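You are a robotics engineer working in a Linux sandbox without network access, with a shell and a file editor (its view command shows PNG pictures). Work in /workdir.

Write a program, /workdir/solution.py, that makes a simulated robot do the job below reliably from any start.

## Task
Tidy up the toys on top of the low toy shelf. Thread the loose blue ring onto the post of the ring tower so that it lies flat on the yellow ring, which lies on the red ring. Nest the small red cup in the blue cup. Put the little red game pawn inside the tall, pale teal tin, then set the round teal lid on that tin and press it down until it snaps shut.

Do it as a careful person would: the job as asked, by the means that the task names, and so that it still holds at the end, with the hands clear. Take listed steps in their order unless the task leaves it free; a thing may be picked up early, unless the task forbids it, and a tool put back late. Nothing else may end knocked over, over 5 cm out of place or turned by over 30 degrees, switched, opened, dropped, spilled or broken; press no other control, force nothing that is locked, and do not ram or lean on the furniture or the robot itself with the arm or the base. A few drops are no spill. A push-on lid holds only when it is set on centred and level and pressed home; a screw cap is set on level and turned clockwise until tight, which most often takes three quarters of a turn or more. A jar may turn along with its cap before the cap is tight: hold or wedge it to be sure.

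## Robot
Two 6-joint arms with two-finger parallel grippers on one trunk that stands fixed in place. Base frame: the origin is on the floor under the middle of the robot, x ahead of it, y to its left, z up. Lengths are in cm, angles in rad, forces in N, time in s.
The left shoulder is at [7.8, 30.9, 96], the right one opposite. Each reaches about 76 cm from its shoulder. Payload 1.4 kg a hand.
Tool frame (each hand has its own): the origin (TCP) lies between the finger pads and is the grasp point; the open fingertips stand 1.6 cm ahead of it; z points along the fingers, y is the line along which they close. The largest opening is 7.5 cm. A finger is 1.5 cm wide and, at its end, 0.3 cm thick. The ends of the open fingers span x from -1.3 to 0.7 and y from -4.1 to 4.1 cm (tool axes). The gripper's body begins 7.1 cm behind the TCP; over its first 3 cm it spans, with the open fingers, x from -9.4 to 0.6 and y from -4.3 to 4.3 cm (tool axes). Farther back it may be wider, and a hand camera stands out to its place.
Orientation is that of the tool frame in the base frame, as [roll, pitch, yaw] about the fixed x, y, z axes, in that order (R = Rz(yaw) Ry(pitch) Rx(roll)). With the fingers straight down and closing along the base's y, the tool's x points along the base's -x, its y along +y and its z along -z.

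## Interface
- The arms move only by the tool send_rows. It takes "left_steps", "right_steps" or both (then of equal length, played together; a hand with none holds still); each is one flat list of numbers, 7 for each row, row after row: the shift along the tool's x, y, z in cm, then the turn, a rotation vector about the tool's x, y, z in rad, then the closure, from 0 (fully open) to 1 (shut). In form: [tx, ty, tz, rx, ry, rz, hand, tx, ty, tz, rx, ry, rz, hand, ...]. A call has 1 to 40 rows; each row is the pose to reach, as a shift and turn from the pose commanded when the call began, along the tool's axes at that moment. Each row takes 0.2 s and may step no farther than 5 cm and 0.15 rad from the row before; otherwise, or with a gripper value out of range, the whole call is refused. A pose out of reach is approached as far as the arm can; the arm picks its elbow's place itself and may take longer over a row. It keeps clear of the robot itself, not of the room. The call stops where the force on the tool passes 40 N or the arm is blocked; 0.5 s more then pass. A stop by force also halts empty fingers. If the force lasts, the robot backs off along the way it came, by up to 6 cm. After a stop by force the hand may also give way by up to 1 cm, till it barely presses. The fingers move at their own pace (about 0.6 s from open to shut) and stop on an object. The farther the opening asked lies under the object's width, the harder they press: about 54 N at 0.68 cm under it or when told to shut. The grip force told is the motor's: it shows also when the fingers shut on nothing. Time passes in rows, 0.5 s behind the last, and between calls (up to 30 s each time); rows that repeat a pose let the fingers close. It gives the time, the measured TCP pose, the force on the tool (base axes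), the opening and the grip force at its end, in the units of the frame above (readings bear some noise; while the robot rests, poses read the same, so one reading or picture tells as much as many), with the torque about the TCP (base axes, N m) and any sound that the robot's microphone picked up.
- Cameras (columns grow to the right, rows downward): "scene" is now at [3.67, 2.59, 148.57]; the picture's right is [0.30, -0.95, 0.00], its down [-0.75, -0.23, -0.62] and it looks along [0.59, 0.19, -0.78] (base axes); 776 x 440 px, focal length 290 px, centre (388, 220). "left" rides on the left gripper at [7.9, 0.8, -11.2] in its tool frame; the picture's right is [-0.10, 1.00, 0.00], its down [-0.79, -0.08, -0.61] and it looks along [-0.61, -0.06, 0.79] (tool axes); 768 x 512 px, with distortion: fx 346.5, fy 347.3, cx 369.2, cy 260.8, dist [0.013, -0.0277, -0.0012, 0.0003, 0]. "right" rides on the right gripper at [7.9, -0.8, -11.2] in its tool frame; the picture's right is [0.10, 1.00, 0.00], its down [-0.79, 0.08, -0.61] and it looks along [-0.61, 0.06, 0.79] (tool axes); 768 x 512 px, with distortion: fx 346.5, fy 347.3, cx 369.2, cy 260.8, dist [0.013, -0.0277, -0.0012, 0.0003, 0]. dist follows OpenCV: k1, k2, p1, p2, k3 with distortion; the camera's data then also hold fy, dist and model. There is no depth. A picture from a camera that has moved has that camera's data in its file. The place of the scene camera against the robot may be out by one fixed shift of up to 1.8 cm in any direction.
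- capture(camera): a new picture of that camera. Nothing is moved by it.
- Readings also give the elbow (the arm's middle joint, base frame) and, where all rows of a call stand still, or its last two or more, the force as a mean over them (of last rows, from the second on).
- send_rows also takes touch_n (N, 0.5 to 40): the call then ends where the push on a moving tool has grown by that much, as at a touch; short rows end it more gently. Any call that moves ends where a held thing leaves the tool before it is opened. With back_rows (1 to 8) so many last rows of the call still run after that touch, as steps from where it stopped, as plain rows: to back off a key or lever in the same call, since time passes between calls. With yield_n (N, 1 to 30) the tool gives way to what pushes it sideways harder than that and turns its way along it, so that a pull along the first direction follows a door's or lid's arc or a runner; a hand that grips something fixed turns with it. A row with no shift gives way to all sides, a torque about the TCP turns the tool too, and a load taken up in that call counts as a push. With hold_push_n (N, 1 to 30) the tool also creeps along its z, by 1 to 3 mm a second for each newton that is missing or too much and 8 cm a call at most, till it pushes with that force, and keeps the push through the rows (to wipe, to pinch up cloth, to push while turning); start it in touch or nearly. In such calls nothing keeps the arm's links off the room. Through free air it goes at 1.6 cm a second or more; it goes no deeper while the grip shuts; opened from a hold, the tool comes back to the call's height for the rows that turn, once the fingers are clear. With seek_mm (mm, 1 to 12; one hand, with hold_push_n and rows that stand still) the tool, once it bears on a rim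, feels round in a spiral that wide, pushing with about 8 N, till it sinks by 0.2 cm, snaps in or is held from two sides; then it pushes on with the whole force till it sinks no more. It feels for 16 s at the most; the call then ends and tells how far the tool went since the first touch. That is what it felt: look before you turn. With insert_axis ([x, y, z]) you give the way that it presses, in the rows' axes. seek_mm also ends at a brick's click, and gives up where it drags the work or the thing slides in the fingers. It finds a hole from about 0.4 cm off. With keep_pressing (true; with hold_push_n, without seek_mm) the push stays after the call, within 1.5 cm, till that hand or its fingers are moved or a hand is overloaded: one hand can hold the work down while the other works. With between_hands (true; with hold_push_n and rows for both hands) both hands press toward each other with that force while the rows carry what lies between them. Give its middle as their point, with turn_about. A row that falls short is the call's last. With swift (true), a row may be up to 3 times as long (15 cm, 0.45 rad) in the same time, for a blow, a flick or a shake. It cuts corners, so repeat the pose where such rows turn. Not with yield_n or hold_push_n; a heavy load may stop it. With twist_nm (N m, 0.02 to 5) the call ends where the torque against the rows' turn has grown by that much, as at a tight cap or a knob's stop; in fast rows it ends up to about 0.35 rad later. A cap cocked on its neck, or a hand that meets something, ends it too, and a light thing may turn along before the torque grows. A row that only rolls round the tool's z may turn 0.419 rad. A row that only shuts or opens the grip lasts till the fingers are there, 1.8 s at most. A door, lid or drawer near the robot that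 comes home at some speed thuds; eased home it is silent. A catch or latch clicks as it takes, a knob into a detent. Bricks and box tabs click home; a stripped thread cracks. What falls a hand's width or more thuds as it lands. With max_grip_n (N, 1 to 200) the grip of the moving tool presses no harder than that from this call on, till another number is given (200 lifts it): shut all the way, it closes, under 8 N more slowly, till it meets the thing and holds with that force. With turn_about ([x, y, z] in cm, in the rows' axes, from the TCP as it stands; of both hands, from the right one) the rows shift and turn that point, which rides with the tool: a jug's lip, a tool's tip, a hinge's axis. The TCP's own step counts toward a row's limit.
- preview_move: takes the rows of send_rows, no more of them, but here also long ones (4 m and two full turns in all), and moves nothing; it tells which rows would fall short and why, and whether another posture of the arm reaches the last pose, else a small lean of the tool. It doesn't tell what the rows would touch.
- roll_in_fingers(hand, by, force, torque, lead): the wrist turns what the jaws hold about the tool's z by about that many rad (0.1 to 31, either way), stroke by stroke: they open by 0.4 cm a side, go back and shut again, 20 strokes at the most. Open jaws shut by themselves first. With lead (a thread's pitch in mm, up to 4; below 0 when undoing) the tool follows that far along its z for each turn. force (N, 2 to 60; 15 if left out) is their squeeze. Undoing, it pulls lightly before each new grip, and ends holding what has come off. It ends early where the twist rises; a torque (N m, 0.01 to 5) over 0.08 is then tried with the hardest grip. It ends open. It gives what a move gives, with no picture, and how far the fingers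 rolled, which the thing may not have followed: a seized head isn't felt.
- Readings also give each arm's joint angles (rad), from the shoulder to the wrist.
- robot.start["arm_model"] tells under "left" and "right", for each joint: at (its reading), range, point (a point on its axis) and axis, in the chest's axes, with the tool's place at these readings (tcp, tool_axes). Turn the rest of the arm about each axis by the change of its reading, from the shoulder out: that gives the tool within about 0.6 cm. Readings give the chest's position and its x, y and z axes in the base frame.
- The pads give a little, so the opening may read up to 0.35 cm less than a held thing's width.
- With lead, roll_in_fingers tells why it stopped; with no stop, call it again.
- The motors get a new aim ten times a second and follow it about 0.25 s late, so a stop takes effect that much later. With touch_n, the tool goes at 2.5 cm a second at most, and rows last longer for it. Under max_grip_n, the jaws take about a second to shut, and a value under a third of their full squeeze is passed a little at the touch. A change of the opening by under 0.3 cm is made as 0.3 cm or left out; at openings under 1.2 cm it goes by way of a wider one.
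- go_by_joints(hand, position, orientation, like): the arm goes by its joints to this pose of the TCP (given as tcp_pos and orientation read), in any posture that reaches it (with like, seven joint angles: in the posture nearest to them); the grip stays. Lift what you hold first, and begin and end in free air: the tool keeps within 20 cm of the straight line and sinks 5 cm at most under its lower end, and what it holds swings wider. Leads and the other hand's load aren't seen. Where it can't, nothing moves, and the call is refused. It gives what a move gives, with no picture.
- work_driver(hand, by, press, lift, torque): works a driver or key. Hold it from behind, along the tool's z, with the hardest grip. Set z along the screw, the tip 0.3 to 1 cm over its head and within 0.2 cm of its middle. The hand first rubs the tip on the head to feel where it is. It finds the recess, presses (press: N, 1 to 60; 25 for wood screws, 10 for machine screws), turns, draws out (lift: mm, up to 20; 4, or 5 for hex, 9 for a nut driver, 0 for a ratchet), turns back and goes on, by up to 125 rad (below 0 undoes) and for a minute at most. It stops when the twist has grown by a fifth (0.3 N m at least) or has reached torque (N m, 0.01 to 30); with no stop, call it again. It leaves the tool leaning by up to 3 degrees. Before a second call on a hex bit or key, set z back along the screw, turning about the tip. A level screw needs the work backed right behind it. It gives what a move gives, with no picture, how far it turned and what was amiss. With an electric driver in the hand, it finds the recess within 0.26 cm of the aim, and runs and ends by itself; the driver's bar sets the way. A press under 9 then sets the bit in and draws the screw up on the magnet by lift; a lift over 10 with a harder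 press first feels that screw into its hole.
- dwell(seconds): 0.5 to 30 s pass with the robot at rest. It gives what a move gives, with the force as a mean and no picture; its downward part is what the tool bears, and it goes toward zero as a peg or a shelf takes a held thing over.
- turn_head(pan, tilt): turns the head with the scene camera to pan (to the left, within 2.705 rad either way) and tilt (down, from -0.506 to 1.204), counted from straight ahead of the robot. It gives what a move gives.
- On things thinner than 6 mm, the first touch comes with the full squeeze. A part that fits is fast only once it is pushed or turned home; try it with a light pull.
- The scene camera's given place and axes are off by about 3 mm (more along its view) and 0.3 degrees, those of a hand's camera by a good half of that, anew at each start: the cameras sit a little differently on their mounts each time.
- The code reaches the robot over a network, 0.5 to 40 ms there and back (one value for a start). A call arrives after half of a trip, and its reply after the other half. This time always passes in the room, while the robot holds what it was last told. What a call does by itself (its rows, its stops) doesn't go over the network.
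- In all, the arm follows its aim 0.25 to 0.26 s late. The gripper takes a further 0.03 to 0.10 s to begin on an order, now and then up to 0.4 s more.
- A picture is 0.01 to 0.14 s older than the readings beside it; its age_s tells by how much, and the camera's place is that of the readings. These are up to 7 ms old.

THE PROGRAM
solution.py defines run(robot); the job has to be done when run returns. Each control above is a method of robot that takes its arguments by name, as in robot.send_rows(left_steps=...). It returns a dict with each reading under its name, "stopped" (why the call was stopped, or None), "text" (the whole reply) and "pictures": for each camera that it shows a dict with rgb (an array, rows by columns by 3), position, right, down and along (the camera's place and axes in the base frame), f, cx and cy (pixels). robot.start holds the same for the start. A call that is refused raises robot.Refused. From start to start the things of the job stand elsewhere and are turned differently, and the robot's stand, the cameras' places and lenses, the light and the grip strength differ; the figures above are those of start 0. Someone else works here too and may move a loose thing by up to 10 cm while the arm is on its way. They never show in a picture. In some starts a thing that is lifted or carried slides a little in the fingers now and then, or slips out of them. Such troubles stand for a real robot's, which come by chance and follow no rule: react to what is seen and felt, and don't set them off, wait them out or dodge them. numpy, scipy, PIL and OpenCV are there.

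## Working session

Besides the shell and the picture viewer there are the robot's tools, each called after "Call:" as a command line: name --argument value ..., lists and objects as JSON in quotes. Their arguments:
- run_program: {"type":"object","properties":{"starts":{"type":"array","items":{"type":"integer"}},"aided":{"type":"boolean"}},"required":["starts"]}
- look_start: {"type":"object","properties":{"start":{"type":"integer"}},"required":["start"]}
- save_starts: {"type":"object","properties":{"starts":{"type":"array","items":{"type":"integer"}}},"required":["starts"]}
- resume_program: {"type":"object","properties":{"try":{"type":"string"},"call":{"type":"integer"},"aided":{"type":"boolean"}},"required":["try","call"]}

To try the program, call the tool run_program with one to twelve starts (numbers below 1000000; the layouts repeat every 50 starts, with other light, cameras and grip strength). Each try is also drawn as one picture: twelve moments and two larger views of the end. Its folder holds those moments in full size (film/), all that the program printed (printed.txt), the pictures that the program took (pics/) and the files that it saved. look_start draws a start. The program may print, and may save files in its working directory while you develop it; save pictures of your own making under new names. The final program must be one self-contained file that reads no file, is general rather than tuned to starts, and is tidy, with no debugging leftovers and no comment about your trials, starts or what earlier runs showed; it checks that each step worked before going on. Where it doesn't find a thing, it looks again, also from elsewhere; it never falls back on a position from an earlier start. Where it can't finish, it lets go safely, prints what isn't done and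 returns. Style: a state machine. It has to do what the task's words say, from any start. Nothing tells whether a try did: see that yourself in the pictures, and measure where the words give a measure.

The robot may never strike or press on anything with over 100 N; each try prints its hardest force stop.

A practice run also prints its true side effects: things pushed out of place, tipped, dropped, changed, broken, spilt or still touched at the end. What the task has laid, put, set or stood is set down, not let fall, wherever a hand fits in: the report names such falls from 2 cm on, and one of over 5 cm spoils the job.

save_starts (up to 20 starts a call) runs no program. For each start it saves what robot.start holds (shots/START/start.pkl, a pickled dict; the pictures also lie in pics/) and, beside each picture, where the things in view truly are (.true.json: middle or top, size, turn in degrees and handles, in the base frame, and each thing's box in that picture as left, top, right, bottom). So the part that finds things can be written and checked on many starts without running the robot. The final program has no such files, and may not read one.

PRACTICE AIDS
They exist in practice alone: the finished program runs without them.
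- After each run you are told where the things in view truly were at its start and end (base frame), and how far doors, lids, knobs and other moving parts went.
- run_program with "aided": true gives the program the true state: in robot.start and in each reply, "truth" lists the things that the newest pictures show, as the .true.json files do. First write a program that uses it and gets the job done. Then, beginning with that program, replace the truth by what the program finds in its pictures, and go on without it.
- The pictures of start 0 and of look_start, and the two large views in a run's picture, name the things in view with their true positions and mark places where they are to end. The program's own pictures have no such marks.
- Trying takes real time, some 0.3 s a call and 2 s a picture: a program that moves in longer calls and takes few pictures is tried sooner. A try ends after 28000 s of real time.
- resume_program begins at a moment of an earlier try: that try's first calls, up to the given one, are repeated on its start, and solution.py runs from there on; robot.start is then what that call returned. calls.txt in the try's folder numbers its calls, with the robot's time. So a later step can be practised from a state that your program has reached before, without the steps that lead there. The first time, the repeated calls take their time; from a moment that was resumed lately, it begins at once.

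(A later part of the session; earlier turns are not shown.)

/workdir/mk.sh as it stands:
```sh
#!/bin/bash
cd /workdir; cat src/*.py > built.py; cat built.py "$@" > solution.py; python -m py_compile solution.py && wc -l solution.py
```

```bash
cd /workdir && cat src/g_plan.py; cat hooks.py drop.py summ.py
```

```text
# ----------------------------------------------------------------------------- planning

PARKED = np.array([-0.6, -0.35, 1.85, 1.4, 0, 0])
OVERLOOKING = np.array([0.45, -0.1, 1.95, 0.95, 0, 0])
TILTS = np.radians(np.arange(10, 71, 4))
WIDE_TILTS = np.radians(np.arange(-32, 63, 6))
HEADINGS = np.radians([0, -12, 12, -25, 25, -40, 40, -60, 60])
WIDE_HEADINGS = np.radians([0, -30, 30, -60, 60, -90, 90])
PAWN_SKEWS = np.radians([0, -25, 25, -50, 50])
TRAVEL_HEIGHT = SHELF_TOP + 16
STAND_OFF = 7.0
HOVER = 1.0
SPARE_REACH = 0.7
BEST_MERIT = 3.75


def grasp_pose(job, thing, tilt, heading):
    """The tool's pose in which the fingers, leaning by tilt toward the heading, take the thing."""
    axes = tool_axes(tilt, heading)
    if job is not PAWN:
        across = axes[:, 1] - thing.axis * (axes[:, 1] @ thing.axis)
        axes = turn_onto(axes[:, 1], across / length(across)) @ axes
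    height = job.grip_height if thing.tilt < 1 else thing.height * (0.8 if thing.tilt < 2.4 else 0.35)
    pad = [0.1 - 0.42 * job.bite, 0, 1.6 - 0.91 * job.bite]
    pose = frame(thing.place + height * thing.axis - axes @ pad, axes)
    return shifted(pose, UP * max(SHELF_TOP + 0.15 - carry(pose, finger_points(0))[:, 2].min(), 0))


def tool_for(hold, foot, heading):
    """The tool's pose that has the held frame upright with its origin at that place."""
    axes = tool_axes(0, heading)
    axes = turn_onto(axes @ hold[:3, 2], UP) @ axes
    return frame(foot - axes @ hold[:3, 3], axes)


def hold_under(load, tilt, ahead=0.0):
    """The frame that stands upright under the load's points while the tool leans by tilt."""
    axes = tool_axes(tilt, 0)
    points = load @ axes.T
    return frame(np.r_[points[:, :2].mean(axis=0) - [ahead, 0], points[:, 2].min()] @ axes, axes.T)


def way_back(pose):
    """The direction halfway between upward and backward along the fingers."""
    way = UP - pose[:3, 2]
    return way / length(way)


def backed(pose, distance):
    return shifted(pose, distance * way_back(pose))


@dataclass(order=True)
class Stance:
    """A pose of the tool, with its heading and the held frame that it sets so high above a place."""
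    merit: float = -np.inf
    pose: np.ndarray = field(default=None, compare=False)
    heading: float = field(default=0.0, compare=False)
    hold: np.ndarray = field(default=None, compare=False)
    height: float = field(default=0.0, compare=False)


class Planner:
    """Finds poses and ways for a hand that keep clear of the shelf, the wall and the things."""

    def __init__(self, shelf, hand):
        self.shelf, self.hand = shelf, hand

    def gaps(self, path, opening, load=None, near=None):
        """The least gap at each of the joint positions. load has points in the tool frame.

        The fingers may touch the thing named near, and then the shelf as well.
        """
        hand = self.hand
        tips = finger_points(round(opening, 1))
        tips = tips if load is None else np.vstack([tips, load])
        local = np.vstack([np.c_[tips, np.zeros(len(tips))], BODY_BALLS])
        balls = np.array([np.vstack([np.c_[carry(hand.pose_at(joints), local[:, :3]), local[:, 3]],
                                     hand.arm.link_balls(joints + hand.offsets) + [*hand.errors[6:9], 0]])
                          for joints in path])
        points, spared = balls[..., :3], np.where(np.arange(balls.shape[1]) < len(tips), 100.0, 0)
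        gaps = np.minimum(self.shelf.back - points[..., 0], self.shelf.distance(points) + spared * bool(near))
        for thing in self.shelf.things.values():
            close = np.hypot(*(points[..., :2] - thing.place[:2]).T).T < thing.radius + 9
            distances = thing.distance(points[close]) + (spared * close)[close] * (thing.name == near)
            gaps[close] = np.minimum(gaps[close], distances)
        return (gaps - balls[..., 3]).min(axis=1)

    def merit(self, poses, thing, opening):
        """How good a row of poses at the thing is. The last one is to give a view of it."""
        leeway = min(map(self.hand.leeway, poses))
        if leeway < 0.02:
            return -np.inf
        gap = self.gaps(map(self.hand.joints_for, poses), opening, near=thing.name).min()
        if gap < -0.2:
            return -np.inf
        others = [other for other in self.shelf.things.values() if other.name != thing.name]
        covered = hidden((poses[-1] @ self.hand.mount)[:3, 3], thing.points, others).mean()
        return (min(gap, 2.0) + 3 * min(gap - 0.8, 0) - 3 * covered
                + 5 * min(leeway, 0.35) + 15 * min(leeway - 0.17, 0))

    def headings(self, place, turns=HEADINGS):
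        """Headings to try at a place, each with its cost."""
        x, y, _ = place - self.hand.arm.base
        return [(np.arctan2(y, x) + turned, 0.4 * abs(turned)) for turned in turns]

    def pick_stance(self, job, tilt):
        thing, best = self.shelf.things[job.thing], Stance()
        headings = self.headings(thing.place)
        if 1 < thing.tilt < 2.4:
            headings = [(np.arctan2(thing.axis[1], thing.axis[0]) + end + turned, 2 * abs(turned))
                        for turned in (PAWN_SKEWS if job is PAWN else [0]) for end in (0, np.pi)]
        for heading, cost in headings:
            if BEST_MERIT - cost > best.merit:
                pose = grasp_pose(job, thing, tilt, heading)
                grip = inverse(pose) @ thing.pose
                upright_at = tilt if job is PAWN else np.arctan2(-grip[0, 2], -grip[2, 2])
                poses = [backed(pose, distance) for distance in (0, STAND_OFF / 2, STAND_OFF)]
                merit = self.merit(poses, thing, job.opening) - cost - abs(upright_at - job.best_tilt) ** 1.5 * 1.5
                best = max(best, Stance(merit, pose, heading, grip))
        return best

    def place_stance(self, job, grip):
        target, best = self.shelf.things[job.target], Stance()
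        load = Thing(job.thing, grip).points
        holds = [grip]
        if job is PAWN:
            holds = [hold_under(load, tilt, ahead) for tilt in TILTS for ahead in (-1.6, -0.8, 0, 0.8, 1.6)]
        for height, hold in sorted(((self.lowest_foot(job, hold), hold) for hold in holds),
                                   key=lambda pair: pair[0]):
            fall = max(height - job.seat - 2.5, 0) * (0.4 if job is PAWN else 1)
            for heading, cost in self.headings(target.place):
                if BEST_MERIT - cost - fall > best.merit:
                    pose = tool_for(hold, target.place + UP * height, heading)
                    hover = shifted(pose, UP * (job.rim + HOVER - height))
                    beyond = shifted(hover, turn(heading * UP) @ [SPARE_REACH, 0, RUN_UP])
                    if self.hand.leeway(pose) > 0.02:
                        poses = [beyond, hover] if job is PAWN else [beyond, pose, hover]
                        merit = self.merit(poses, target, job.release_opening)
                        best = max(best, Stance(merit - cost - fall, pose, heading, hold, height))
        return best

    @staticmethod
    def lowest_foot(job, hold):
        """How low the held frame can go in the target before the gripper comes near its wall."""
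        if not job.wall:
            return job.seat
        fingers = finger_points(job.release_opening)
        balls = np.vstack([np.c_[fingers, np.zeros(len(fingers))], BODY_BALLS])
        points = carry(inverse(hold), balls[:, :3])
        over_wall = np.abs(np.hypot(points[:, 0], points[:, 1]) - job.wall) < balls[:, 3] + 0.5
        return max(job.seat, (job.rim + 0.3 - points[:, 2] + balls[:, 3])[over_wall].max(initial=0))

    def rest_stance(self, job, grip):
        """Where the held thing is best set on the shelf: in the open, and as upright as can be."""
        shelf, best = self.shelf, Stance()
        spots = level_grid(np.arange(shelf.front + 8, shelf.back - 7, 3.0), np.arange(-21.0, 22, 3)).reshape(-1, 3)
        room = np.min([thing.distance(spots + UP) for thing in shelf.things.values()], axis=0)
        appeal = np.minimum(room, 9) - 0.1 * np.linalg.norm(spots[:, :2] - [shelf.front, 0], axis=1)
        load = Thing(job.thing, grip).points
        holds = [grip] + [hold_under(load, tilt) for tilt in WIDE_TILTS]
        for hold in sorted(holds, key=lambda hold: -hold[:3, 2] @ grip[:3, 2]):
            askew = 5 * length(hold[:3, 2] - grip[:3, 2])
            for spot in spots[np.argsort(-appeal)[:12]]:
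                for heading, cost in self.headings(spot, WIDE_HEADINGS):
                    if BEST_MERIT - cost - askew > best.merit:
                        pose = tool_for(hold, spot, heading)
                        merit = self.merit([pose, backed(pose, STAND_OFF)], Thing(job.thing, pose @ grip), job.opening)
                        best = max(best, Stance(merit - cost - askew, pose, heading, hold))
        return best

    def view_stance(self, thing):
        """Where the hand best looks at the thing from above the tall toys."""
        best = Stance()
        for tilt in (0.2, 0.4, 0.6):
            for heading, cost in self.headings(thing.place):
                axes = tool_axes(tilt, heading)
                pose = frame(thing.middle + axes[:, 2] * (TRAVEL_HEIGHT + 4 - thing.middle[2]) / axes[2, 2], axes)
                best = max(best, Stance(self.merit([pose], thing, self.hand.opening) - cost - tilt, pose))
        return best

    def retreats(self, joints, load):
        """Ways, as lists of joint positions, that lead from a place to above the tall toys."""
        pose = self.hand.pose_at(joints)
        rise = TRAVEL_HEIGHT - carry(pose, finger_points(0) if load is None else load)[:, 2].min()
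        ways = [UP - back * pose[:3, 2] for back in (0, 1, 3)]
        raised = [np.clip(self.hand.joints_for(shifted(pose, way * max(rise, 4) / way[2])),
                          Arm.LOW + 0.05, Arm.HIGH - 0.05) for way in ways]
        folded = np.r_[joints[0], PARKED[1:]]
        return [[]] * int(rise < 1.5) + [[stop] for stop in raised] + [[raised[1], folded], [folded]]

    def route(self, goal, load=None):
        """The joint positions by which the hand gets to the goal on the shortest clear way."""
        start, opening = self.hand.joints, self.hand.opening
        routes = [np.array([start, *out, *back[::-1], goal])
                  for out in self.retreats(start, load) for back in self.retreats(goal, load)]
        ends = self.gaps([start, goal], opening, load)
        shortfalls = []
        routes.sort(key=lambda route: np.linalg.norm(np.diff(route, axis=0), axis=1).sum() + 0.1 * len(route))
        for route in routes:
            path = np.vstack([np.linspace(a, b, int(length(b - a) / 0.06) + 2) for a, b in zip(route, route[1:])])
            from_ends = np.linalg.norm(path[:, None] - [start, goal], axis=2)
            wanted = np.minimum((ends - 0.2 + 6 * from_ends).min(axis=1), 2.5)
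            shortfalls.append((wanted - self.gaps(path, opening, load)).max())
            if shortfalls[-1] < 0:
                break
        if min(shortfalls) > 1.5:
            raise Setback(f"the {self.hand.side} hand has no clear way")
        return routes[np.argmin(shortfalls)][1:]


@dataclass
class Plan:
    merit: float
    hand: Hand
    tilt: float
    heading: float


def plan_job(shelf, hands, job):
    """The hand, tilt and heading with which the thing is best taken.

    A grip that can't take it to its target will do if need be, for it can be set down on the way.
    """
    plans = []
    for hand in hands:
        planner = Planner(shelf, hand)
        for tilt in TILTS if shelf.things[job.thing].tilt < 1 else WIDE_TILTS:
            pick = planner.pick_stance(job, tilt)
            if pick.pose is not None:
                place = max(planner.place_stance(job, pick.hold).merit, -6)
                plans.append(Plan(pick.merit + place, hand, tilt, pick.heading))
    if not plans:
        raise Setback(f"no hand can get at the {job.thing}")
    return max(plans, key=lambda plan: plan.merit)


# ---- development hooks
import pickle, sys
np.set_printoptions(precision=2, suppress=True, linewidth=200)
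_NAMES={('tower ring',6.4):'ring',('ring tower',11.0):'tower',('stacking cup',5.2):'red cup',('stacking cup',6.0):'blue cup',('game pawn',2.6):'pawn',('tea caddy',10.0):'tin',('tea caddy lid',10.4):'lid'}
_LOG=open('log.txt','w'); _DATA=[]; _CALLS=[]; _T=[0.0]; _TRUTH={}; _LAST={}
def _log(*a): print('%6.1f'%_T[0],*a,file=_LOG,flush=True)
class _Robot:
    def __init__(s,r): s._r=r; s.start=r.start; s.Refused=r.Refused
    def __getattr__(s,n):
        f=getattr(s._r,n)
        def call(**k):
            rep=f(**k); _T[0]=rep.get('t',_T[0]); _LAST['rep']=rep
            _CALLS.append((n,k,{a:b for a,b in rep.items() if a not in('pictures','truth')},_LAST.get('aim')))
            if rep.get('pictures'): _LAST['pic']=list(rep['pictures'].values())[0]
            for t in rep.get('truth') or []:
                nm=_NAMES.get((t['name'],t['size'][0]))
                if nm and 'centre' in t: _TRUTH[nm]=np.r_[t['centre'][:2],t['foot_top_z'][0],t['tilt']]
            extra={a:b for a,b in rep.items() if 'sound' in a or 'heard' in a}
            if rep.get('stopped') or extra: _log('   !',n,rep.get('stopped'),extra)
            return rep
        return call
def _wrap(cls,name,after):
    f=getattr(cls,name)
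    def g(self,*a,**k):
        try: r=f(self,*a,**k)
        except Exception as e:
            after(self,a,k,e); raise
        after(self,a,k,r); return r
    setattr(cls,name,g)
def _after_look(s,a,k,r):
    h=s.hand; fit,things,view=_LAST['fit']; n=len(_DATA)
    if s.grip is not None: things=things[:-1]+[Thing(s.job.thing,view.pose@inverse(h.mount)@s.grip)]
    _DATA.append(dict(t=_T[0],pic={**_LAST['pic'],'rgb':cv2.imencode('.jpg',np.asarray(_LAST['pic']['rgb']),[1,97])[1]},cam=view.pose,things=[(t.name,t.pose,[(p.look,p.profile) for p in t.parts]) for t in things],loose=[t.name for t in things if t.is_loose],back=s.shelf.back,tool=h.pose,opening=h.reading('gripper_width'),truth=dict(_TRUTH),mount=h.mount,gain=s.shelf.gains[h.side],job=s.job and s.job.thing,held=s.grip is not None))
    _log('  look',n,h.side,'d',fit.change[:3],np.degrees(fit.change[3:]).round(1),' '.join('%s:%d/%d'%(n,m.confirmed,m.expected) for n,m in fit.matches.items() if m.expected))
    if s.job:
        j=s.job; tg=s.shelf.things.get(j.target); th=Thing(j.thing,h.pose@s.grip) if s.grip is not None else s.shelf.things.get(j.thing)
        if th and tg:
            _log('       rel',th.place-tg.place,'lean',np.degrees(th.axis[:2]).round(1),'T%.0f'%np.degrees(th.tilt),'L'*th.is_loose,'grip',(inverse(h.pose)@th.pose)[:3,3],'true',_TRUTH[j.thing]-_TRUTH[j.target] if j.thing in _TRUTH and j.target in _TRUTH else '')
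def _after_fit(s,a,k,r):
    if not isinstance(r,Exception):
        if s.hand.has_looked or _LAST.get('fitpic') is not a[0] or r[0].confirmed>_LAST['fit'][0].confirmed:
            import copy; _LAST['fit']=(r[0],r[1],copy.copy(a[0])); _LAST['fitpic']=a[0]
_wrap(Tidier,'look',_after_look); _wrap(Tidier,'fit_hand_view',_after_fit)
_wrap(Tidier,'look_from_head',lambda s,a,k,r:_log('  head',' '.join('%s%s%s%s'%(n,t.place[:2].round(1).tolist(),'T%.0f'%np.degrees(t.tilt) if t.tilt>0.1 else '','L%.1f'%(t.place[2]-70) if t.is_loose else '') for n,t in s.shelf.things.items())))
_wrap(Hand,'slide_to',lambda s,a,k,r:_log('    slide miss',change_to(s.pose,a[0])[:3],np.degrees(change_to(s.pose,a[0])[3:]).round(1),'F',s.reading('ft_force'),'w',s.reading('gripper_width')))
_wrap(Hand,'swing_to',lambda s,a,k,r:_log('    swing',s.side,s.pose[:3,3],'miss',change_to(s.pose,s.pose_at(a[0]))[:3],'w',s.reading('gripper_width')))
_wrap(Hand,'set_fingers',lambda s,a,k,r:_log('    fingers',a,s.reading('gripper_width'),s.reading('grasp_force')))
def _after_state(nm):
    def f(s,a,k,r):
        _log(nm.upper(),'->',r)
        if nm=='plan' and r is State.REACH: p=s.plan_made; _log('  plan',s.job.thing,p.hand.side,'tilt %.0f head %.0f merit %.1f'%(np.degrees(p.tilt),np.degrees(p.heading),p.merit))
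        if nm=='carry' and s.stance and s.stance.hold is not None: _log('  stance merit %.1f head %.0f height %.1f'%(s.stance.merit,np.degrees(s.stance.heading),s.stance.height))
    return f
for _s in State:
    if _s is not State.DONE: _wrap(Tidier,_s.name.lower(),_after_state(_s.name.lower()))
_run=run
def run(robot):
    try: _run(_Robot(robot))
    finally: pickle.dump(_DATA,open('data.pkl','wb')); pickle.dump(_CALLS,open('calls.pkl','wb'))

_wrap(Hand,'push_down',lambda s,a,k,r:_log('    push',a,s.pose[:3,3],'F',s.reading('ft_force'),s.sounds))

def _true(s,tag):
    s.robot.capture(camera=s.hand.side); j=s.job; d=_TRUTH[j.thing]-_TRUTH[j.target]; h=s.stance.heading; c,n=np.cos(h),np.sin(h)
    _log('    @',tag,'along %.2f across %.2f z %.1f tilt %.0f'%(d[0]*c+d[1]*n,-d[0]*n+d[1]*c,d[2],d[3]),'target',_TRUTH[j.target],s.hand.sounds)
_ph=Tidier.press
def _press(s):
    if _TRUTH: _true(s,'set')
    return _ph(s)
Tidier.press=_press

_send=Hand.send
def _send2(s,poses,**k):
    _LAST['aim']=(s.side,s.aim,poses[-1],s.arm.joints(poses[-1]),s.joints); return _send(s,poses,**k)
Hand.send=_send2

_run2=run
def run(robot):
    try: _run2(robot)
    finally:
        if robot.start.get('truth'):
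            r=_Robot(robot); _TRUTH.clear(); r.capture(camera='scene'); o=[]
            for j in JOBS:
                if j.thing in _TRUTH and j.target in _TRUTH:
                    d=_TRUTH[j.thing]-_TRUTH[j.target]; o.append('%s %.1f z%.1f t%.0f'%(j.thing,length(d[:2]),d[2],_TRUTH[j.thing][3]))
                else: o.append(j.thing+(' unseen' if j.thing not in _TRUTH else ' at %s'%_TRUTH[j.thing]))
            _log('END',' | '.join(o))

# ---- development: lets things fall on the way
import random
_DROPS={'ring':1,'red cup':1,'pawn':1,'lid':1}; _ARM={}
_carry=Tidier.carry
def _carry2(s):
    if _DROPS.get(s.job.thing,0)>0:
        _DROPS[s.job.thing]-=1; _ARM.update(n=random.choice((0,1,1)),f=random.uniform(0.3,0.8),w=s.job.width,thing=s.job.thing)
    try: return _carry(s)
    finally: _ARM.clear()
Tidier.carry=_carry2
_call0=_Robot.__getattr__
def _getattr(s,n):
    f=_call0(s,n)
    def call(**k):
        if n=='send_rows' and _ARM:
            if _ARM['n']==0:
                key=[x for x in k if x.endswith('_steps')][0]; r=np.array(k[key]).reshape(-1,7)
                r[int(len(r)*_ARM['f']):,6]=max(1-(_ARM['w']+0.9)/7.5,0); k[key]=r.ravel().tolist(); th=_ARM['thing']; _ARM.clear()
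                rep=f(**k); s._r.dwell(seconds=3); _TRUTH.pop(th,None); _call0(s,'capture')(camera='scene'); _log('   ! DROPPED',th,_TRUTH.get(th)); return rep
            _ARM['n']-=1
        return f(**k)
    return call
_Robot.__getattr__=_getattr
import sys,glob,re,pickle,numpy as np
np.set_printoptions(precision=1,suppress=True,linewidth=200)
for pat in sys.argv[1:]:
  for d in sorted(glob.glob(f'runs/{pat}*'),key=lambda x:(x.split('_')[0],int(x.split('start')[1]))):
    L=open(d+'/log.txt').read().split('\n'); o=[]; looks=0
    for l in L:
        m=re.match(r'\s*([\d.]+) (\s*)(.*)',l)
        if not m: continue
        t,ind,x=m.groups()
        if x.startswith('look'): looks+=1
        if x.startswith('plan'): w=x.split(); o.append('['+w[1][:4]+' '+w[-7][0]+w[-5]+']')
        elif x.startswith('!'): o.append('!'+t+x[1:].replace('send_rows','').replace('None','').replace("{'heard':",'').replace('{}','')[:70])
        elif x.startswith("END"): o.append("\n      "+x)
        elif not ind and '-> State.' not in x: o.append('<'+t+' '+x[:90]+'>')
        elif x.startswith('CARRY -> State.CARRY') or x.startswith('REACH -> State.CHOOSE') or x.startswith('LOWER -> State.CARRY') or x.startswith('SEAT -> State.CARRY') or x.startswith('SET_DOWN') or x.startswith('SEARCH') or x.startswith('INSPECT') or x.startswith("LIFT_OFF") or x.startswith('GIVE'): o.append('~'+t+x[:5])
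    P=open(d+'/printed.txt').read()
    print(d[5:],'done',P.count('Done:'),'looks',looks,' '.join(o), P[-400:] if 'Traceback' in P else '')
```

```bash
cd /workdir && sed -i "s/^_DROPS=.*; _ARM/_DROPS={'pawn':1}; _ARM/" drop.py && ./mk.sh hooks.py drop.py
```

```text
1803 solution.py
```

Call:
run_program --starts '[1,2,4,6,7,11,13,20]' --aided true

```text
start 1: the program ran to its end; ended at 290 s after 164 calls; force stops 0; side effects: none; picture: runs/025_start1/film.png
truly, at the start (base frame, cm): tower ring middle [41.6, 8.7, 70.9], turned 64.0 degrees; tower ring middle [56.7, 17.0, 74.3], turned 180.0 degrees; stacking cup middle [62.2, 1.4, 72.0], turned 92.0 degrees; stacking cup top [41.7, -5.9, 70.5], turned -99.0 degrees; game pawn middle [45.1, -13.4, 72.1], turned 121.0 degrees; tea caddy middle [63.7, -9.6, 76.4], turned -76.0 degrees; stacking cup middle [41.7, -5.9, 72.1], turned -99.0 degrees; leafy plant middle [50.3, 49.8, 85.2], turned 180.0 degrees; tea caddy lid middle [59.7, -27.0, 71.7], turned 180.0 degrees
truly, at the end (base frame, cm): tower ring middle [56.6, 17.1, 76.1], turned 73.0 degrees; tower ring middle [56.7, 17.0, 74.3], turned 180.0 degrees; stacking cup middle [41.7, -5.9, 72.9], turned 70.0 degrees; stacking cup top [41.7, -5.9, 70.5], turned -99.0 degrees; tea caddy middle [64.0, -9.5, 76.4], turned -76.0 degrees; leafy plant middle [50.3, 49.8, 85.2], turned 180.0 degrees
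CARRY: the fingers do not hold the pawn (opening 2.29 cm)
Done: thread the blue ring onto the post
Done: nest the red cup in the blue cup
Done: put the pawn in the tin
Done: press the lid onto the tin

start 2: the program ran to its end; ended at 311 s after 194 calls; force stops 0; side effects: none; picture: runs/025_start2/film.png
truly, at the start (base frame, cm): tower ring middle [42.4, 4.7, 70.9], turned -94.0 degrees; tower ring middle [57.7, 22.0, 74.3], turned 180.0 degrees; stacking cup middle [61.8, 4.5, 72.0], turned -172.0 degrees; stacking cup top [46.2, -5.9, 70.5], turned 160.0 degrees; game pawn middle [41.0, -18.0, 72.1], turned -143.0 degrees; tea caddy middle [59.0, -5.8, 76.4], turned 172.0 degrees; leafy plant middle [50.3, 54.8, 85.2], turned 180.0 degrees; stacking cup middle [46.2, -5.9, 72.1], turned 160.0 degrees
truly, at the end (base frame, cm): tower ring middle [57.6, 22.1, 76.1], turned 46.0 degrees; tower ring middle [57.7, 22.0, 74.3], turned 180.0 degrees; stacking cup middle [46.6, -6.4, 73.3], turned -152.0 degrees; stacking cup top [46.6, -6.5, 70.5], turned 159.0 degrees; game pawn middle [59.2, -5.6, 71.4], turned 105.0 degrees; tea caddy middle [59.3, -5.6, 76.4], turned 173.0 degrees; leafy plant middle [50.3, 54.8, 85.2], turned 180.0 degrees
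CARRY: the left arm was stopped: stopped in row 9 (left hand): the held thing left the tool; the commanded pose is now the measured one
CARRY: the fingers do not hold the pawn (opening 2.28 cm)
Done: thread the blue ring onto the post
Done: nest the red cup in the blue cup
Done: put the pawn in the tin
Done: press the lid onto the tin

start 4: the program ran to its end; ended at 295 s after 170 calls; force stops 0; side effects: none; picture: runs/025_start4/film.png
truly, at the start (base frame, cm): tower ring middle [41.2, 20.3, 70.9], turned -114.0 degrees; tower ring middle [53.0, 19.0, 74.3], turned -180.0 degrees; stacking cup middle [47.3, 3.2, 72.0], turned 9.0 degrees; stacking cup top [57.1, 1.7, 70.5], turned -96.0 degrees; game pawn middle [41.9, -6.8, 72.1], turned -91.0 degrees; tea caddy middle [59.2, -9.1, 76.4], turned -84.0 degrees; tower ring middle [53.0, 19.0, 72.5], turned -180.0 degrees; ring tower middle [53.0, 19.0, 76.0], turned -180.0 degrees; stacking cup middle [57.1, 1.7, 72.1], turned -96.0 degrees
truly, at the end (base frame, cm): tower ring middle [53.0, 19.1, 76.1], turned -112.0 degrees; tower ring middle [53.0, 19.0, 74.3], turned 180.0 degrees; stacking cup middle [57.2, 1.6, 72.9], turned 4.0 degrees; stacking cup top [57.2, 1.6, 70.5], turned -97.0 degrees; tea caddy middle [59.3, -8.9, 76.4], turned -84.0 degrees; leafy plant middle [50.3, 54.8, 85.2], turned 180.0 degrees
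CARRY: the fingers do not hold the pawn (opening 2.3 cm)
Done: thread the blue ring onto the post
Done: nest the red cup in the blue cup
Done: put the pawn in the tin
Done: press the lid onto the tin

start 6: the program ran to its end; ended at 300 s after 171 calls; force stops 0; side effects: none; picture: runs/025_start6/film.png
truly, at the start (base frame, cm): tower ring middle [44.3, 11.3, 70.9], turned 116.0 degrees; tower ring middle [56.5, 22.0, 74.3], turned 180.0 degrees; stacking cup middle [63.2, 7.8, 72.0], turned 154.0 degrees; stacking cup top [43.1, -4.3, 70.5], turned -88.0 degrees; game pawn middle [53.1, -13.1, 72.1], turned -134.0 degrees; tea caddy middle [62.7, -3.6, 76.4], turned -158.0 degrees; stacking cup middle [43.1, -4.3, 72.1], turned -88.0 degrees; tower ring middle [56.5, 22.0, 72.5], turned 180.0 degrees; ring tower middle [56.5, 22.0, 76.0], turned 180.0 degrees
truly, at the end (base frame, cm): tower ring middle [56.5, 22.0, 76.1], turned 132.0 degrees; tower ring middle [56.5, 22.0, 74.3], turned 180.0 degrees; stacking cup middle [43.6, -4.8, 72.9], turned 149.0 degrees; stacking cup top [43.6, -4.8, 70.5], turned -88.0 degrees; tea caddy middle [62.8, -3.6, 76.4], turned -158.0 degrees; leafy plant middle [50.3, 54.8, 85.2], turned 180.0 degrees
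CARRY: the fingers do not hold the pawn (opening 2.31 cm)
Done: thread the blue ring onto the post
Done: nest the red cup in the blue cup
Done: put the pawn in the tin
Done: press the lid onto the tin

start 7: the program ran to its end; ended at 469 s after 300 calls; force stops 0; side effects: none; picture: runs/025_start7/film.png
truly, at the start (base frame, cm): tower ring middle [46.0, 2.9, 70.9], turned -35.0 degrees; tower ring middle [54.4, 17.0, 74.3], turned 180.0 degrees; stacking cup middle [62.9, 0.2, 72.0], turned 82.0 degrees; stacking cup top [43.2, -7.4, 70.5], turned -46.0 degrees; game pawn middle [44.8, -28.3, 72.1], turned -164.0 degrees; tea caddy middle [60.8, -11.7, 76.4], turned -105.0 degrees; leafy plant middle [50.3, 49.8, 85.2], turned 180.0 degrees; stacking cup middle [43.2, -7.4, 72.1], turned -46.0 degrees; tea caddy lid middle [57.4, -27.0, 71.7], turned 180.0 degrees
truly, at the end (base frame, cm): tower ring middle [54.3, 17.1, 76.1], turned -5.0 degrees; tower ring middle [54.4, 17.0, 74.3], turned 180.0 degrees; stacking cup middle [43.4, -7.8, 73.3], turned 68.0 degrees; stacking cup top [43.4, -7.8, 70.5], turned -46.0 degrees; game pawn middle [37.8, -28.2, 70.4], turned -27.0 degrees; tea caddy middle [60.8, -11.7, 76.4], turned -105.0 degrees; leafy plant middle [50.3, 49.8, 85.2], turned 180.0 degrees
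REACH: the ring does not show where it should be
CARRY: the fingers do not hold the pawn (opening 2.3 cm)
GRASP: the fingers do not hold the pawn (opening 0.0 cm)
GRASP: the fingers do not hold the pawn (opening 0.0 cm)
GRASP: the fingers do not hold the pawn (opening 0.0 cm)
GRASP: the fingers do not hold the pawn (opening 0.0 cm)
GRASP: the fingers do not hold the pawn (opening 0.0 cm)
GRASP: the fingers do not hold the pawn (opening 0.0 cm)
GRASP: the fingers do not hold the pawn (opening 0.08 cm)
GRASP: the fingers do not hold the pawn (opening 0.0 cm)
Done: thread the blue ring onto the post
Done: nest the red cup in the blue cup
NOT done: put the pawn in the tin
NOT done: press the lid onto the tin

start 11: the program ran to its end; ended at 273 s after 161 calls; force stops 0; side effects: none; picture: runs/025_start11/film.png
truly, at the start (base frame, cm): tower ring middle [53.8, 7.6, 70.9], turned 70.0 degrees; tower ring middle [53.0, 19.2, 74.3], turned 180.0 degrees; stacking cup middle [65.0, 6.5, 72.0], turned 142.0 degrees; stacking cup top [43.7, -6.4, 70.5], turned 156.0 degrees; game pawn middle [40.6, -25.5, 72.1], turned -156.0 degrees; tea caddy middle [59.9, -9.2, 76.4], turned 148.0 degrees; stacking cup middle [43.7, -6.4, 72.1], turned 156.0 degrees; leafy plant middle [50.3, 54.8, 85.2], turned 180.0 degrees; tea caddy lid middle [56.0, -24.8, 71.7], turned 180.0 degrees
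truly, at the end (base frame, cm): tower ring middle [52.9, 19.2, 76.1], turned 103.0 degrees; tower ring middle [53.0, 19.2, 74.3], turned -180.0 degrees; stacking cup middle [43.7, -6.3, 73.2], turned 106.0 degrees; stacking cup top [43.6, -6.3, 70.5], turned 157.0 degrees; game pawn middle [59.1, -5.4, 85.0], turned -46.0 degrees; tea caddy middle [60.0, -9.2, 76.4], turned 149.0 degrees; leafy plant middle [50.3, 54.8, 85.2], turned 180.0 degrees
CARRY: the fingers do not hold the pawn (opening 2.3 cm)
Done: thread the blue ring onto the post
Done: nest the red cup in the blue cup
Done: put the pawn in the tin
Done: press the lid onto the tin

start 13: the program ran to its end; ended at 272 s after 165 calls; force stops 0; side effects: none; picture: runs/025_start13/film.png
truly, at the start (base frame, cm): tower ring middle [45.0, 2.1, 70.9], turned 15.0 degrees; tower ring middle [48.0, 14.0, 74.3], turned 180.0 degrees; stacking cup middle [57.3, 0.2, 72.0], turned -112.0 degrees; stacking cup top [39.5, -8.3, 70.5], turned 8.0 degrees; game pawn middle [38.7, -32.6, 72.1], turned 31.0 degrees; tea caddy middle [55.4, -13.2, 76.4], turned 38.0 degrees; stacking cup middle [39.5, -8.3, 72.1], turned 8.0 degrees; leafy plant middle [45.3, 49.8, 85.2], turned 180.0 degrees; tower ring middle [48.0, 14.0, 72.5], turned 180.0 degrees; ring tower middle [48.0, 14.0, 76.0], turned 180.0 degrees; tea caddy lid middle [51.0, -30.0, 71.7], turned 180.0 degrees
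truly, at the end (base frame, cm): tower ring middle [47.8, 14.0, 76.1], turned 17.0 degrees; tower ring middle [48.0, 14.0, 74.3], turned 180.0 degrees; stacking cup middle [40.1, -8.0, 72.9], turned -160.0 degrees; stacking cup top [40.1, -8.0, 70.5], turned 9.0 degrees; game pawn middle [53.7, -13.1, 71.4], turned -105.0 degrees; tea caddy middle [55.4, -13.2, 76.4], turned 38.0 degrees; leafy plant middle [45.3, 49.8, 85.2], turned 180.0 degrees
CARRY: the fingers do not hold the pawn (opening 2.29 cm)
Done: thread the blue ring onto the post
Done: nest the red cup in the blue cup
Done: put the pawn in the tin
Done: press the lid onto the tin

start 20: the program ran to its end; ended at 403 s after 232 calls; force stops 0; side effects: none; picture: runs/025_start20/film.png
truly, at the start (base frame, cm): tower ring middle [42.9, 8.7, 70.9], turned 167.0 degrees; tower ring middle [48.0, 19.9, 74.3], turned 180.0 degrees; stacking cup middle [58.5, 5.8, 72.0], turned 111.0 degrees; stacking cup top [39.2, -2.3, 70.5], turned 74.0 degrees; game pawn middle [39.9, -18.3, 72.1], turned 163.0 degrees; tea caddy middle [56.9, -11.0, 76.4], turned -15.0 degrees; leafy plant middle [45.3, 54.8, 85.2], turned 180.0 degrees; stacking cup middle [39.2, -2.3, 72.1], turned 74.0 degrees; tea caddy lid middle [51.0, -24.1, 71.7], turned 180.0 degrees; tower ring middle [48.0, 19.9, 72.5], turned 180.0 degrees; ring tower middle [48.0, 19.9, 76.0], turned 180.0 degrees
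truly, at the end (base frame, cm): tower ring middle [47.9, 20.0, 76.1], turned -177.0 degrees; tower ring middle [48.0, 19.9, 74.3], turned 180.0 degrees; stacking cup middle [39.8, -2.7, 73.1], turned 68.0 degrees; stacking cup top [39.8, -2.6, 70.5], turned 75.0 degrees; game pawn middle [63.7, -22.2, 69.0], turned -144.0 degrees; tea caddy middle [56.9, -11.0, 76.4], turned -15.0 degrees; leafy plant middle [45.3, 54.8, 85.2], turned 180.0 degrees
CARRY: the fingers do not hold the pawn (opening 2.3 cm)
REACH: the pawn does not show where it should be
PLAN: no hand can get at the pawn
REACH: the pawn does not show where it should be
PLAN: no hand can get at the pawn
PLAN: no hand can get at the pawn
Done: thread the blue ring onto the post
Done: nest the red cup in the blue cup
NOT done: put the pawn in the tin
NOT done: press the lid onto the tin
```

```bash
cd /workdir && python summ.py 025; sed -n '/plan pawn/,$p' runs/025_start11/log.txt | cut -c1-190 | head -70
```

```text
025_start1 done 4 looks 49 [ring l34] ~44.9REACH [ring l34] [red l54] [pawn r22] !171.0    'thud'} !171.0 DROPPED pawn [ 61.6  -9.   69.7 101. ] <171.0 CARRY -> the fingers do not hold the pawn (opening 2.29 cm)> ~237.9SEARC [lid r46] !275.6    'snap'} 
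      END ring at [56.6 17.1 75.2  0. ] | red cup at [41.7 -5.9 70.9  0. ] | pawn unseen | lid unseen 
025_start2 done 4 looks 60 [ring l34] !52.8  stopped in row 9 (left hand): the held thing left the tool; the comm <53.5 CARRY -> the left arm was stopped: stopped in row 9 (left hand): the held thing left the t> [ring l34] [red l50] [pawn r30] !190.3    'thud'} !190.3 DROPPED pawn [ 55.9 -11.8  68.9 101. ] <190.3 CARRY -> the fingers do not hold the pawn (opening 2.28 cm)> ~211.1INSPE [pawn r52] ~219.9REACH ~225.8INSPE [pawn r46] [lid r42] !296.4    'snap'} 
      END ring at [ 57.6  22.1  75.2 180. ] | red cup at [46.6 -6.4 71.1  2. ] | pawn 0.1 z-0.7 t101 | lid unseen 
025_start4 done 4 looks 49 [ring l34] [red l42] [pawn r22] ~146.6REACH [pawn r22] !172.2    'thud'} !172.2 DROPPED pawn [61.3 -7.1 70.4  0. ] <172.2 CARRY -> the fingers do not hold the pawn (opening 2.3 cm)> ~244.8SEARC [lid r42] !281.4    'snap'} 
      END ring at [53.  19.1 75.2  0. ] | red cup at [57.2  1.6 70.9  0. ] | pawn unseen | lid unseen 
025_start6 done 4 looks 49 [ring l34] [red l50] [pawn r30] !174.9    'thud'} !174.9 DROPPED pawn [ 60.6  -4.4  69.6 101. ] <174.9 CARRY -> the fingers do not hold the pawn (opening 2.31 cm)> ~247.6SEARC [lid r50] !285.4    'snap'} 
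      END ring at [56.5 22.  75.2  0. ] | red cup at [43.6 -4.8 70.9  0. ] | pawn unseen | lid unseen 
025_start7 done 2 looks 85 [ring l34] ~43.7REACH [ring l34] <47.4 REACH -> the ring does not show where it should be> [ring l34] [red l54] [pawn r30] !189.8 DROPPED pawn [ 38.3 -28.5  68.4 112. ] <189.8 CARRY -> the fingers do not hold the pawn (opening 2.3 cm)> ~205.3INSPE [pawn r16] <222.2 GRASP -> the fingers do not hold the pawn (opening 0.0 cm)> ~237.0INSPE [pawn r16] <255.8 GRASP -> the fingers do not hold the pawn (opening 0.0 cm)> ~270.8INSPE [pawn r16] <289.3 GRASP -> the fingers do not hold the pawn (opening 0.0 cm)> ~304.3INSPE [pawn r16] <323.0 GRASP -> the fingers do not hold the pawn (opening 0.0 cm)> ~338.0INSPE [pawn r16] <357.0 GRASP -> the fingers do not hold the pawn (opening 0.0 cm)> ~372.1INSPE [pawn r16] <390.8 GRASP -> the fingers do not hold the pawn (opening 0.0 cm)> ~405.8INSPE [pawn r16] <424.2 GRASP -> the fingers do not hold the pawn (opening 0.08 cm)> ~439.2INSPE [pawn r16] <457.0 GRASP -> the fingers do not hold the pawn (opening 0.0 cm)> 
      END ring at [54.3 17.1 75.2  0. ] | red cup at [43.4 -7.8 71.3  0. ] | pawn 28.3 z-2.0 t117 | lid unseen 
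025_start11 done 4 looks 48 [ring l30] ~44.5REACH [ring l38] [red l50] [pawn r22] !167.9    'thud'} !167.9 DROPPED pawn [ 56.1 -21.2  70.2 101. ] <167.9 CARRY -> the fingers do not hold the pawn (opening 2.3 cm)> ~223.4SEARC [lid r38] !259.2    'snap'} 
      END ring at [52.9 19.2 75.2  0. ] | red cup at [43.7 -6.3 71.1  2. ] | pawn 3.9 z12.8 t101 | lid unseen 
025_start13 done 4 looks 50 [ring l34] [red l38] [pawn r18] !161.0    'thud'} !161.0 DROPPED pawn [ 56.4 -20.6  70.    0. ] <161.0 CARRY -> the fingers do not hold the pawn (opening 2.29 cm)> [pawn r54] [lid r34] !257.9    'snap'} 
      END ring at [47.8 14.  75.2  0. ] | red cup at [40.1 -8.  70.9  0. ] | pawn 1.7 z-0.8 t101 | lid unseen 
025_start20 done 2 looks 64 [ring l34] [red l38] [pawn r22] ~144.9REACH [pawn r18] !171.3    'thud'} !171.3 DROPPED pawn [ 63.7 -22.2  66.4 164. ] <171.3 CARRY -> the fingers do not hold the pawn (opening 2.3 cm)> ~196.7SEARC ~200.6INSPE [pawn r46] <210.8 REACH -> the pawn does not show where it should be> ~235.2SEARC ~239.3INSPE [pawn r46] ~249.1REACH <249.1 PLAN -> no hand can get at the pawn> ~274.1SEARC ~278.2INSPE [pawn r46] ~288.0REACH [pawn r54] ~293.3REACH ~296.3INSPE [pawn r46] <307.6 REACH -> the pawn does not show where it should be> ~332.3SEARC ~336.3INSPE [pawn r46] ~346.1REACH <346.1 PLAN -> no hand can get at the pawn> ~370.7SEARC ~374.8INSPE [pawn r46] ~384.6REACH <384.6 PLAN -> no hand can get at the pawn> 
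      END ring at [47.9 20.  75.2  0. ] | red cup at [39.8 -2.7 71.1  1. ] | pawn 13.1 z-3.6 t164 | lid unseen 
 140.3   plan pawn right tilt 22 head 7 merit 6.3
 145.3     fingers (3.8,) 3.7 0.0
 149.2     swing right [ 39.75 -25.94  87.6 ] miss [-0.03 -0.07 -0.16] w 3.7
 149.2   look 28 right d [0.23 0.39 0.06] [ 0.3  0.1 -0.1] tin:47/55 tower:106/121 pawn:37/39 lid:57/60 blue cup:56/78
 149.2        rel [-19.29 -16.27  -0.01] lean [ 0. -0.] T0  grip [ 5.12 -0.17 16.98] true [-19.3 -16.3   0.    0. ]
 150.9     swing right [ 40.19 -25.52  81.32] miss [ 0.14 -0.05 -0.02] w 3.7
 150.9   look 29 right d [0.11 0.05 0.07] [-0.1  0.2  0. ] tin:28/32 tower:66/78 pawn:47/50 lid:50/54 blue cup:58/87
 150.9        rel [-19.24 -16.22  -0.01] lean [-0. -0.] T0  grip [ 3.09 -0.16 11.04] true [-19.3 -16.3   0.    0. ]
 153.2     slide miss [-0.03  0.05 -0.  ] [-0.1  0.1 -0.2] F [-1.3, 1.9, 2.1] w 3.7
 153.2   look 30 right d [-0.02  0.06  0.11] [-0.   0.2  0. ] tin:16/17 tower:49/57 pawn:56/59 lid:41/44 blue cup:60/94
 153.2        rel [-19.29 -16.2   -0.01] lean [-0. -0.] T0  grip [ 1.66 -0.13  7.11] true [-19.3 -16.3   0.    0. ]
 155.2     slide miss [ 0.04 -0.06 -0.08] [ 0.  -0.1 -0. ] F [-5.0, 0.2, 2.4] w 3.7
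 155.2   look 31 right d [ 0.05 -0.04  0.04] [-0.   0.1 -0. ] tin:8/10 tower:34/38 pawn:67/70 lid:38/41 blue cup:68/102
 155.2        rel [-19.29 -16.18  -0.01] lean [-0. -0.] T0  grip [1.18 0.13 4.2 ] true [-19.3 -16.3   0.    0. ]
 155.2 REACH -> State.GRASP
 157.9     fingers (0, 20) 1.3 16.1
 160.0     slide miss [-0.28 -0.03 -0.12] [-0.1  0.6 -0.1] F [1.3, 0.0, -1.8] w 1.3
 160.0   look 32 right d [-0.03 -0.01 -0.01] [-0.  0.  0.] tin:27/31 tower:53/60 lid:15/16 blue cup:59/91
 160.0        rel [-20.19 -16.46   3.81] lean [0.7 0.1] T1  grip [1.15 0.01 4.19] true [-20.2 -16.6   3.8   0. ]
 160.0 GRASP -> State.CARRY
 162.9     swing right [ 39.94 -25.85  90.21] miss [-0.26 -0.07 -0.13] w 1.3
 162.9   look 33 right d [-0.13 -0.04 -0.04] [ 0.1 -0.4  0. ] tin:93/103 tower:119/135 lid:37/52 blue cup:52/76
 162.9        rel [-20.63 -16.6   15.84] lean [0.9 0.1] T1  grip [1.15 0.01 4.19] true [-20.5 -16.6  15.8   1. ]
 167.9    ! send_rows None {'heard': 'thud'}
 167.9    ! DROPPED pawn [ 56.1 -21.2  70.2 101. ]
 167.9     swing right [61.16 -9.38 90.65] miss [ 0.05 -0.01 -0.33] w 2.3
 167.9 CARRY -> the fingers do not hold the pawn (opening 2.3 cm)
 167.9   stance merit 2.5 head 21 height 5.9
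 174.0     fingers (2.4,) 2.3 0.1
 175.1     slide miss [ 0.05 -0.1   0.05] [-0.   0.  -0.1] F [-1.6, -1.0, -0.3] w 2.3
 175.1 RECOVER -> State.SURVEY
 181.5     swing right [ 22.09 -40.42 103.83] miss [ 0.09  0.14 -0.12] w 2.3
 182.5   head plant[55.0, 56.2] tin[60.9, -9.2] tower[54.0, 19.3] lid[57.1, -24.8] blue cup[44.6, -6.3]
 184.7   head plant[55.0, 56.2] tin[60.9, -9.2] tower[54.0, 19.3] lid[57.1, -24.8] blue cup[44.6, -6.3]
 187.0   head plant[55.0, 56.2] tin[60.9, -9.2] tower[54.0, 19.3] lid[57.1, -24.8] blue cup[44.6, -6.3]
 187.0 SURVEY -> State.CHOOSE
 187.0 CHOOSE -> State.SEARCH
 193.8     swing right [48.53 -6.13 89.89] miss [ 0.08  0.07 -0.14] w 2.3
 193.8   look 34 right d [ 0.19 -0.3  -0.09] [-0.7  0.1 -0. ] tin:161/174 tower:133/150
 197.4     swing right [49.99  9.66 89.52] miss [ 0.02 -0.15 -0.48] w 2.3
 197.4   look 35 right d [ 0.05 -0.03 -0.15] [-0.1  0.1 -0. ] tower:170/200
 202.2     swing right [ 51.4  -19.56  89.74] miss [-0.21 -0.05 -0.23] w 2.3
 202.2   look 36 right d [-0.08  0.09  0.17] [ 0.5 -0.   0.3] tin:113/125 tower:105/118 lid:57/68 blue cup:38/51
 208.1     swing right [ 21.79 -40.37 104.08] miss [-0.06 -0.   -0.07] w 2.3
 211.9     swing left [46.93 28.69 93.92] miss [ 0.02 -0.03 -0.11] w 6.06
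 213.2     swing left [48.55 29.74 89.81] miss [-0.04  0.11 -0.25] w 6.06
 213.2   look 37 left d [ 0.05 -0.22  0.21] [-0.7 -0.5 -0. ] tower:100/111
 215.7     swing left [46.8  28.71 93.83] miss [-0.11  0.07 -0.12] w 6.06
 219.4     swing left [ 21.9   40.01 104.44] miss [-0.1   0.08 -0.03] w 6.06
 223.4     swing right [ 51.47 -35.42  89.87] miss [ 0.02 -0.09 -0.16] w 2.3
 223.4   look 38 right d [ 0.09 -0.01 -0.12] [ 0.3  0.  -0.1] tin:116/126 lid:76/88
 223.4 SEARCH -> State.CHECK
 223.4 CHECK -> State.SURVEY
 228.4     swing right [ 21.9  -40.42 104.04] miss [-0.06 -0.01  0.  ] w 2.3
 229.7   head plant[55.0, 56.2] tin[60.8, -9.3] tower[53.9, 19.5] lid[57.0, -24.9] blue cup[44.7, -6.2]
 229.7 SURVEY -> State.CHOOSE
 229.7 CHOOSE -> State.PLAN
 229.7 PLAN -> State.REACH
 229.7   plan lid right tilt 38 head 6 merit 7.4
 231.1     fingers (4.859999999999999,) 4.9 0.1
 236.1     swing right [ 54.14 -25.4   87.5 ] miss [ 0.07 -0.03 -0.16] w 4.9
 236.1   look 39 right d [-0.05 -0.04  0.08] [0.1 0.1 0. ] tin:176/192 lid:30/38
 236.1        rel [ -3.87 -15.61   0.01] lean [-0.1  0.1] T0  grip [ 8.47  0.3  15.67] true [ -3.9 -15.6   0.    0. ]
 238.0     swing right [ 54.05 -25.44  79.65] miss [ 0.   -0.04 -0.16] w 4.9
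 238.0   look 40 right d [0.04 0.07 0.03] [-0.2 -0.1 -0. ] tin:66/88 lid:73/84
 238.0        rel [ -3.81 -15.56   0.01] lean [-0.1  0.1] T0  grip [3.71 0.24 9.39] true [ -3.9 -15.6   0.    0. ]
 240.2     slide miss [-0.16 -0.03 -0.21] [-0.2  0.3 -0.1] F [-3.8, -0.6, 2.1] w 4.9
 240.2   look 41 right d [ 0.02 -0.04  0.05] [-0.  -0.  -0.1] tin:70/80 lid:90/107
 240.2        rel [ -3.77 -15.59   0.  ] lean [-0.1  0.1] T0  grip [2.07 0.12 5.41] true [ -3.9 -15.6   0.    0. ]
 242.1     slide miss [-0.02 -0.09 -0.17] [ 0.   0.2 -0.1] F [-4.4, -0.9, 2.5] w 4.9
```

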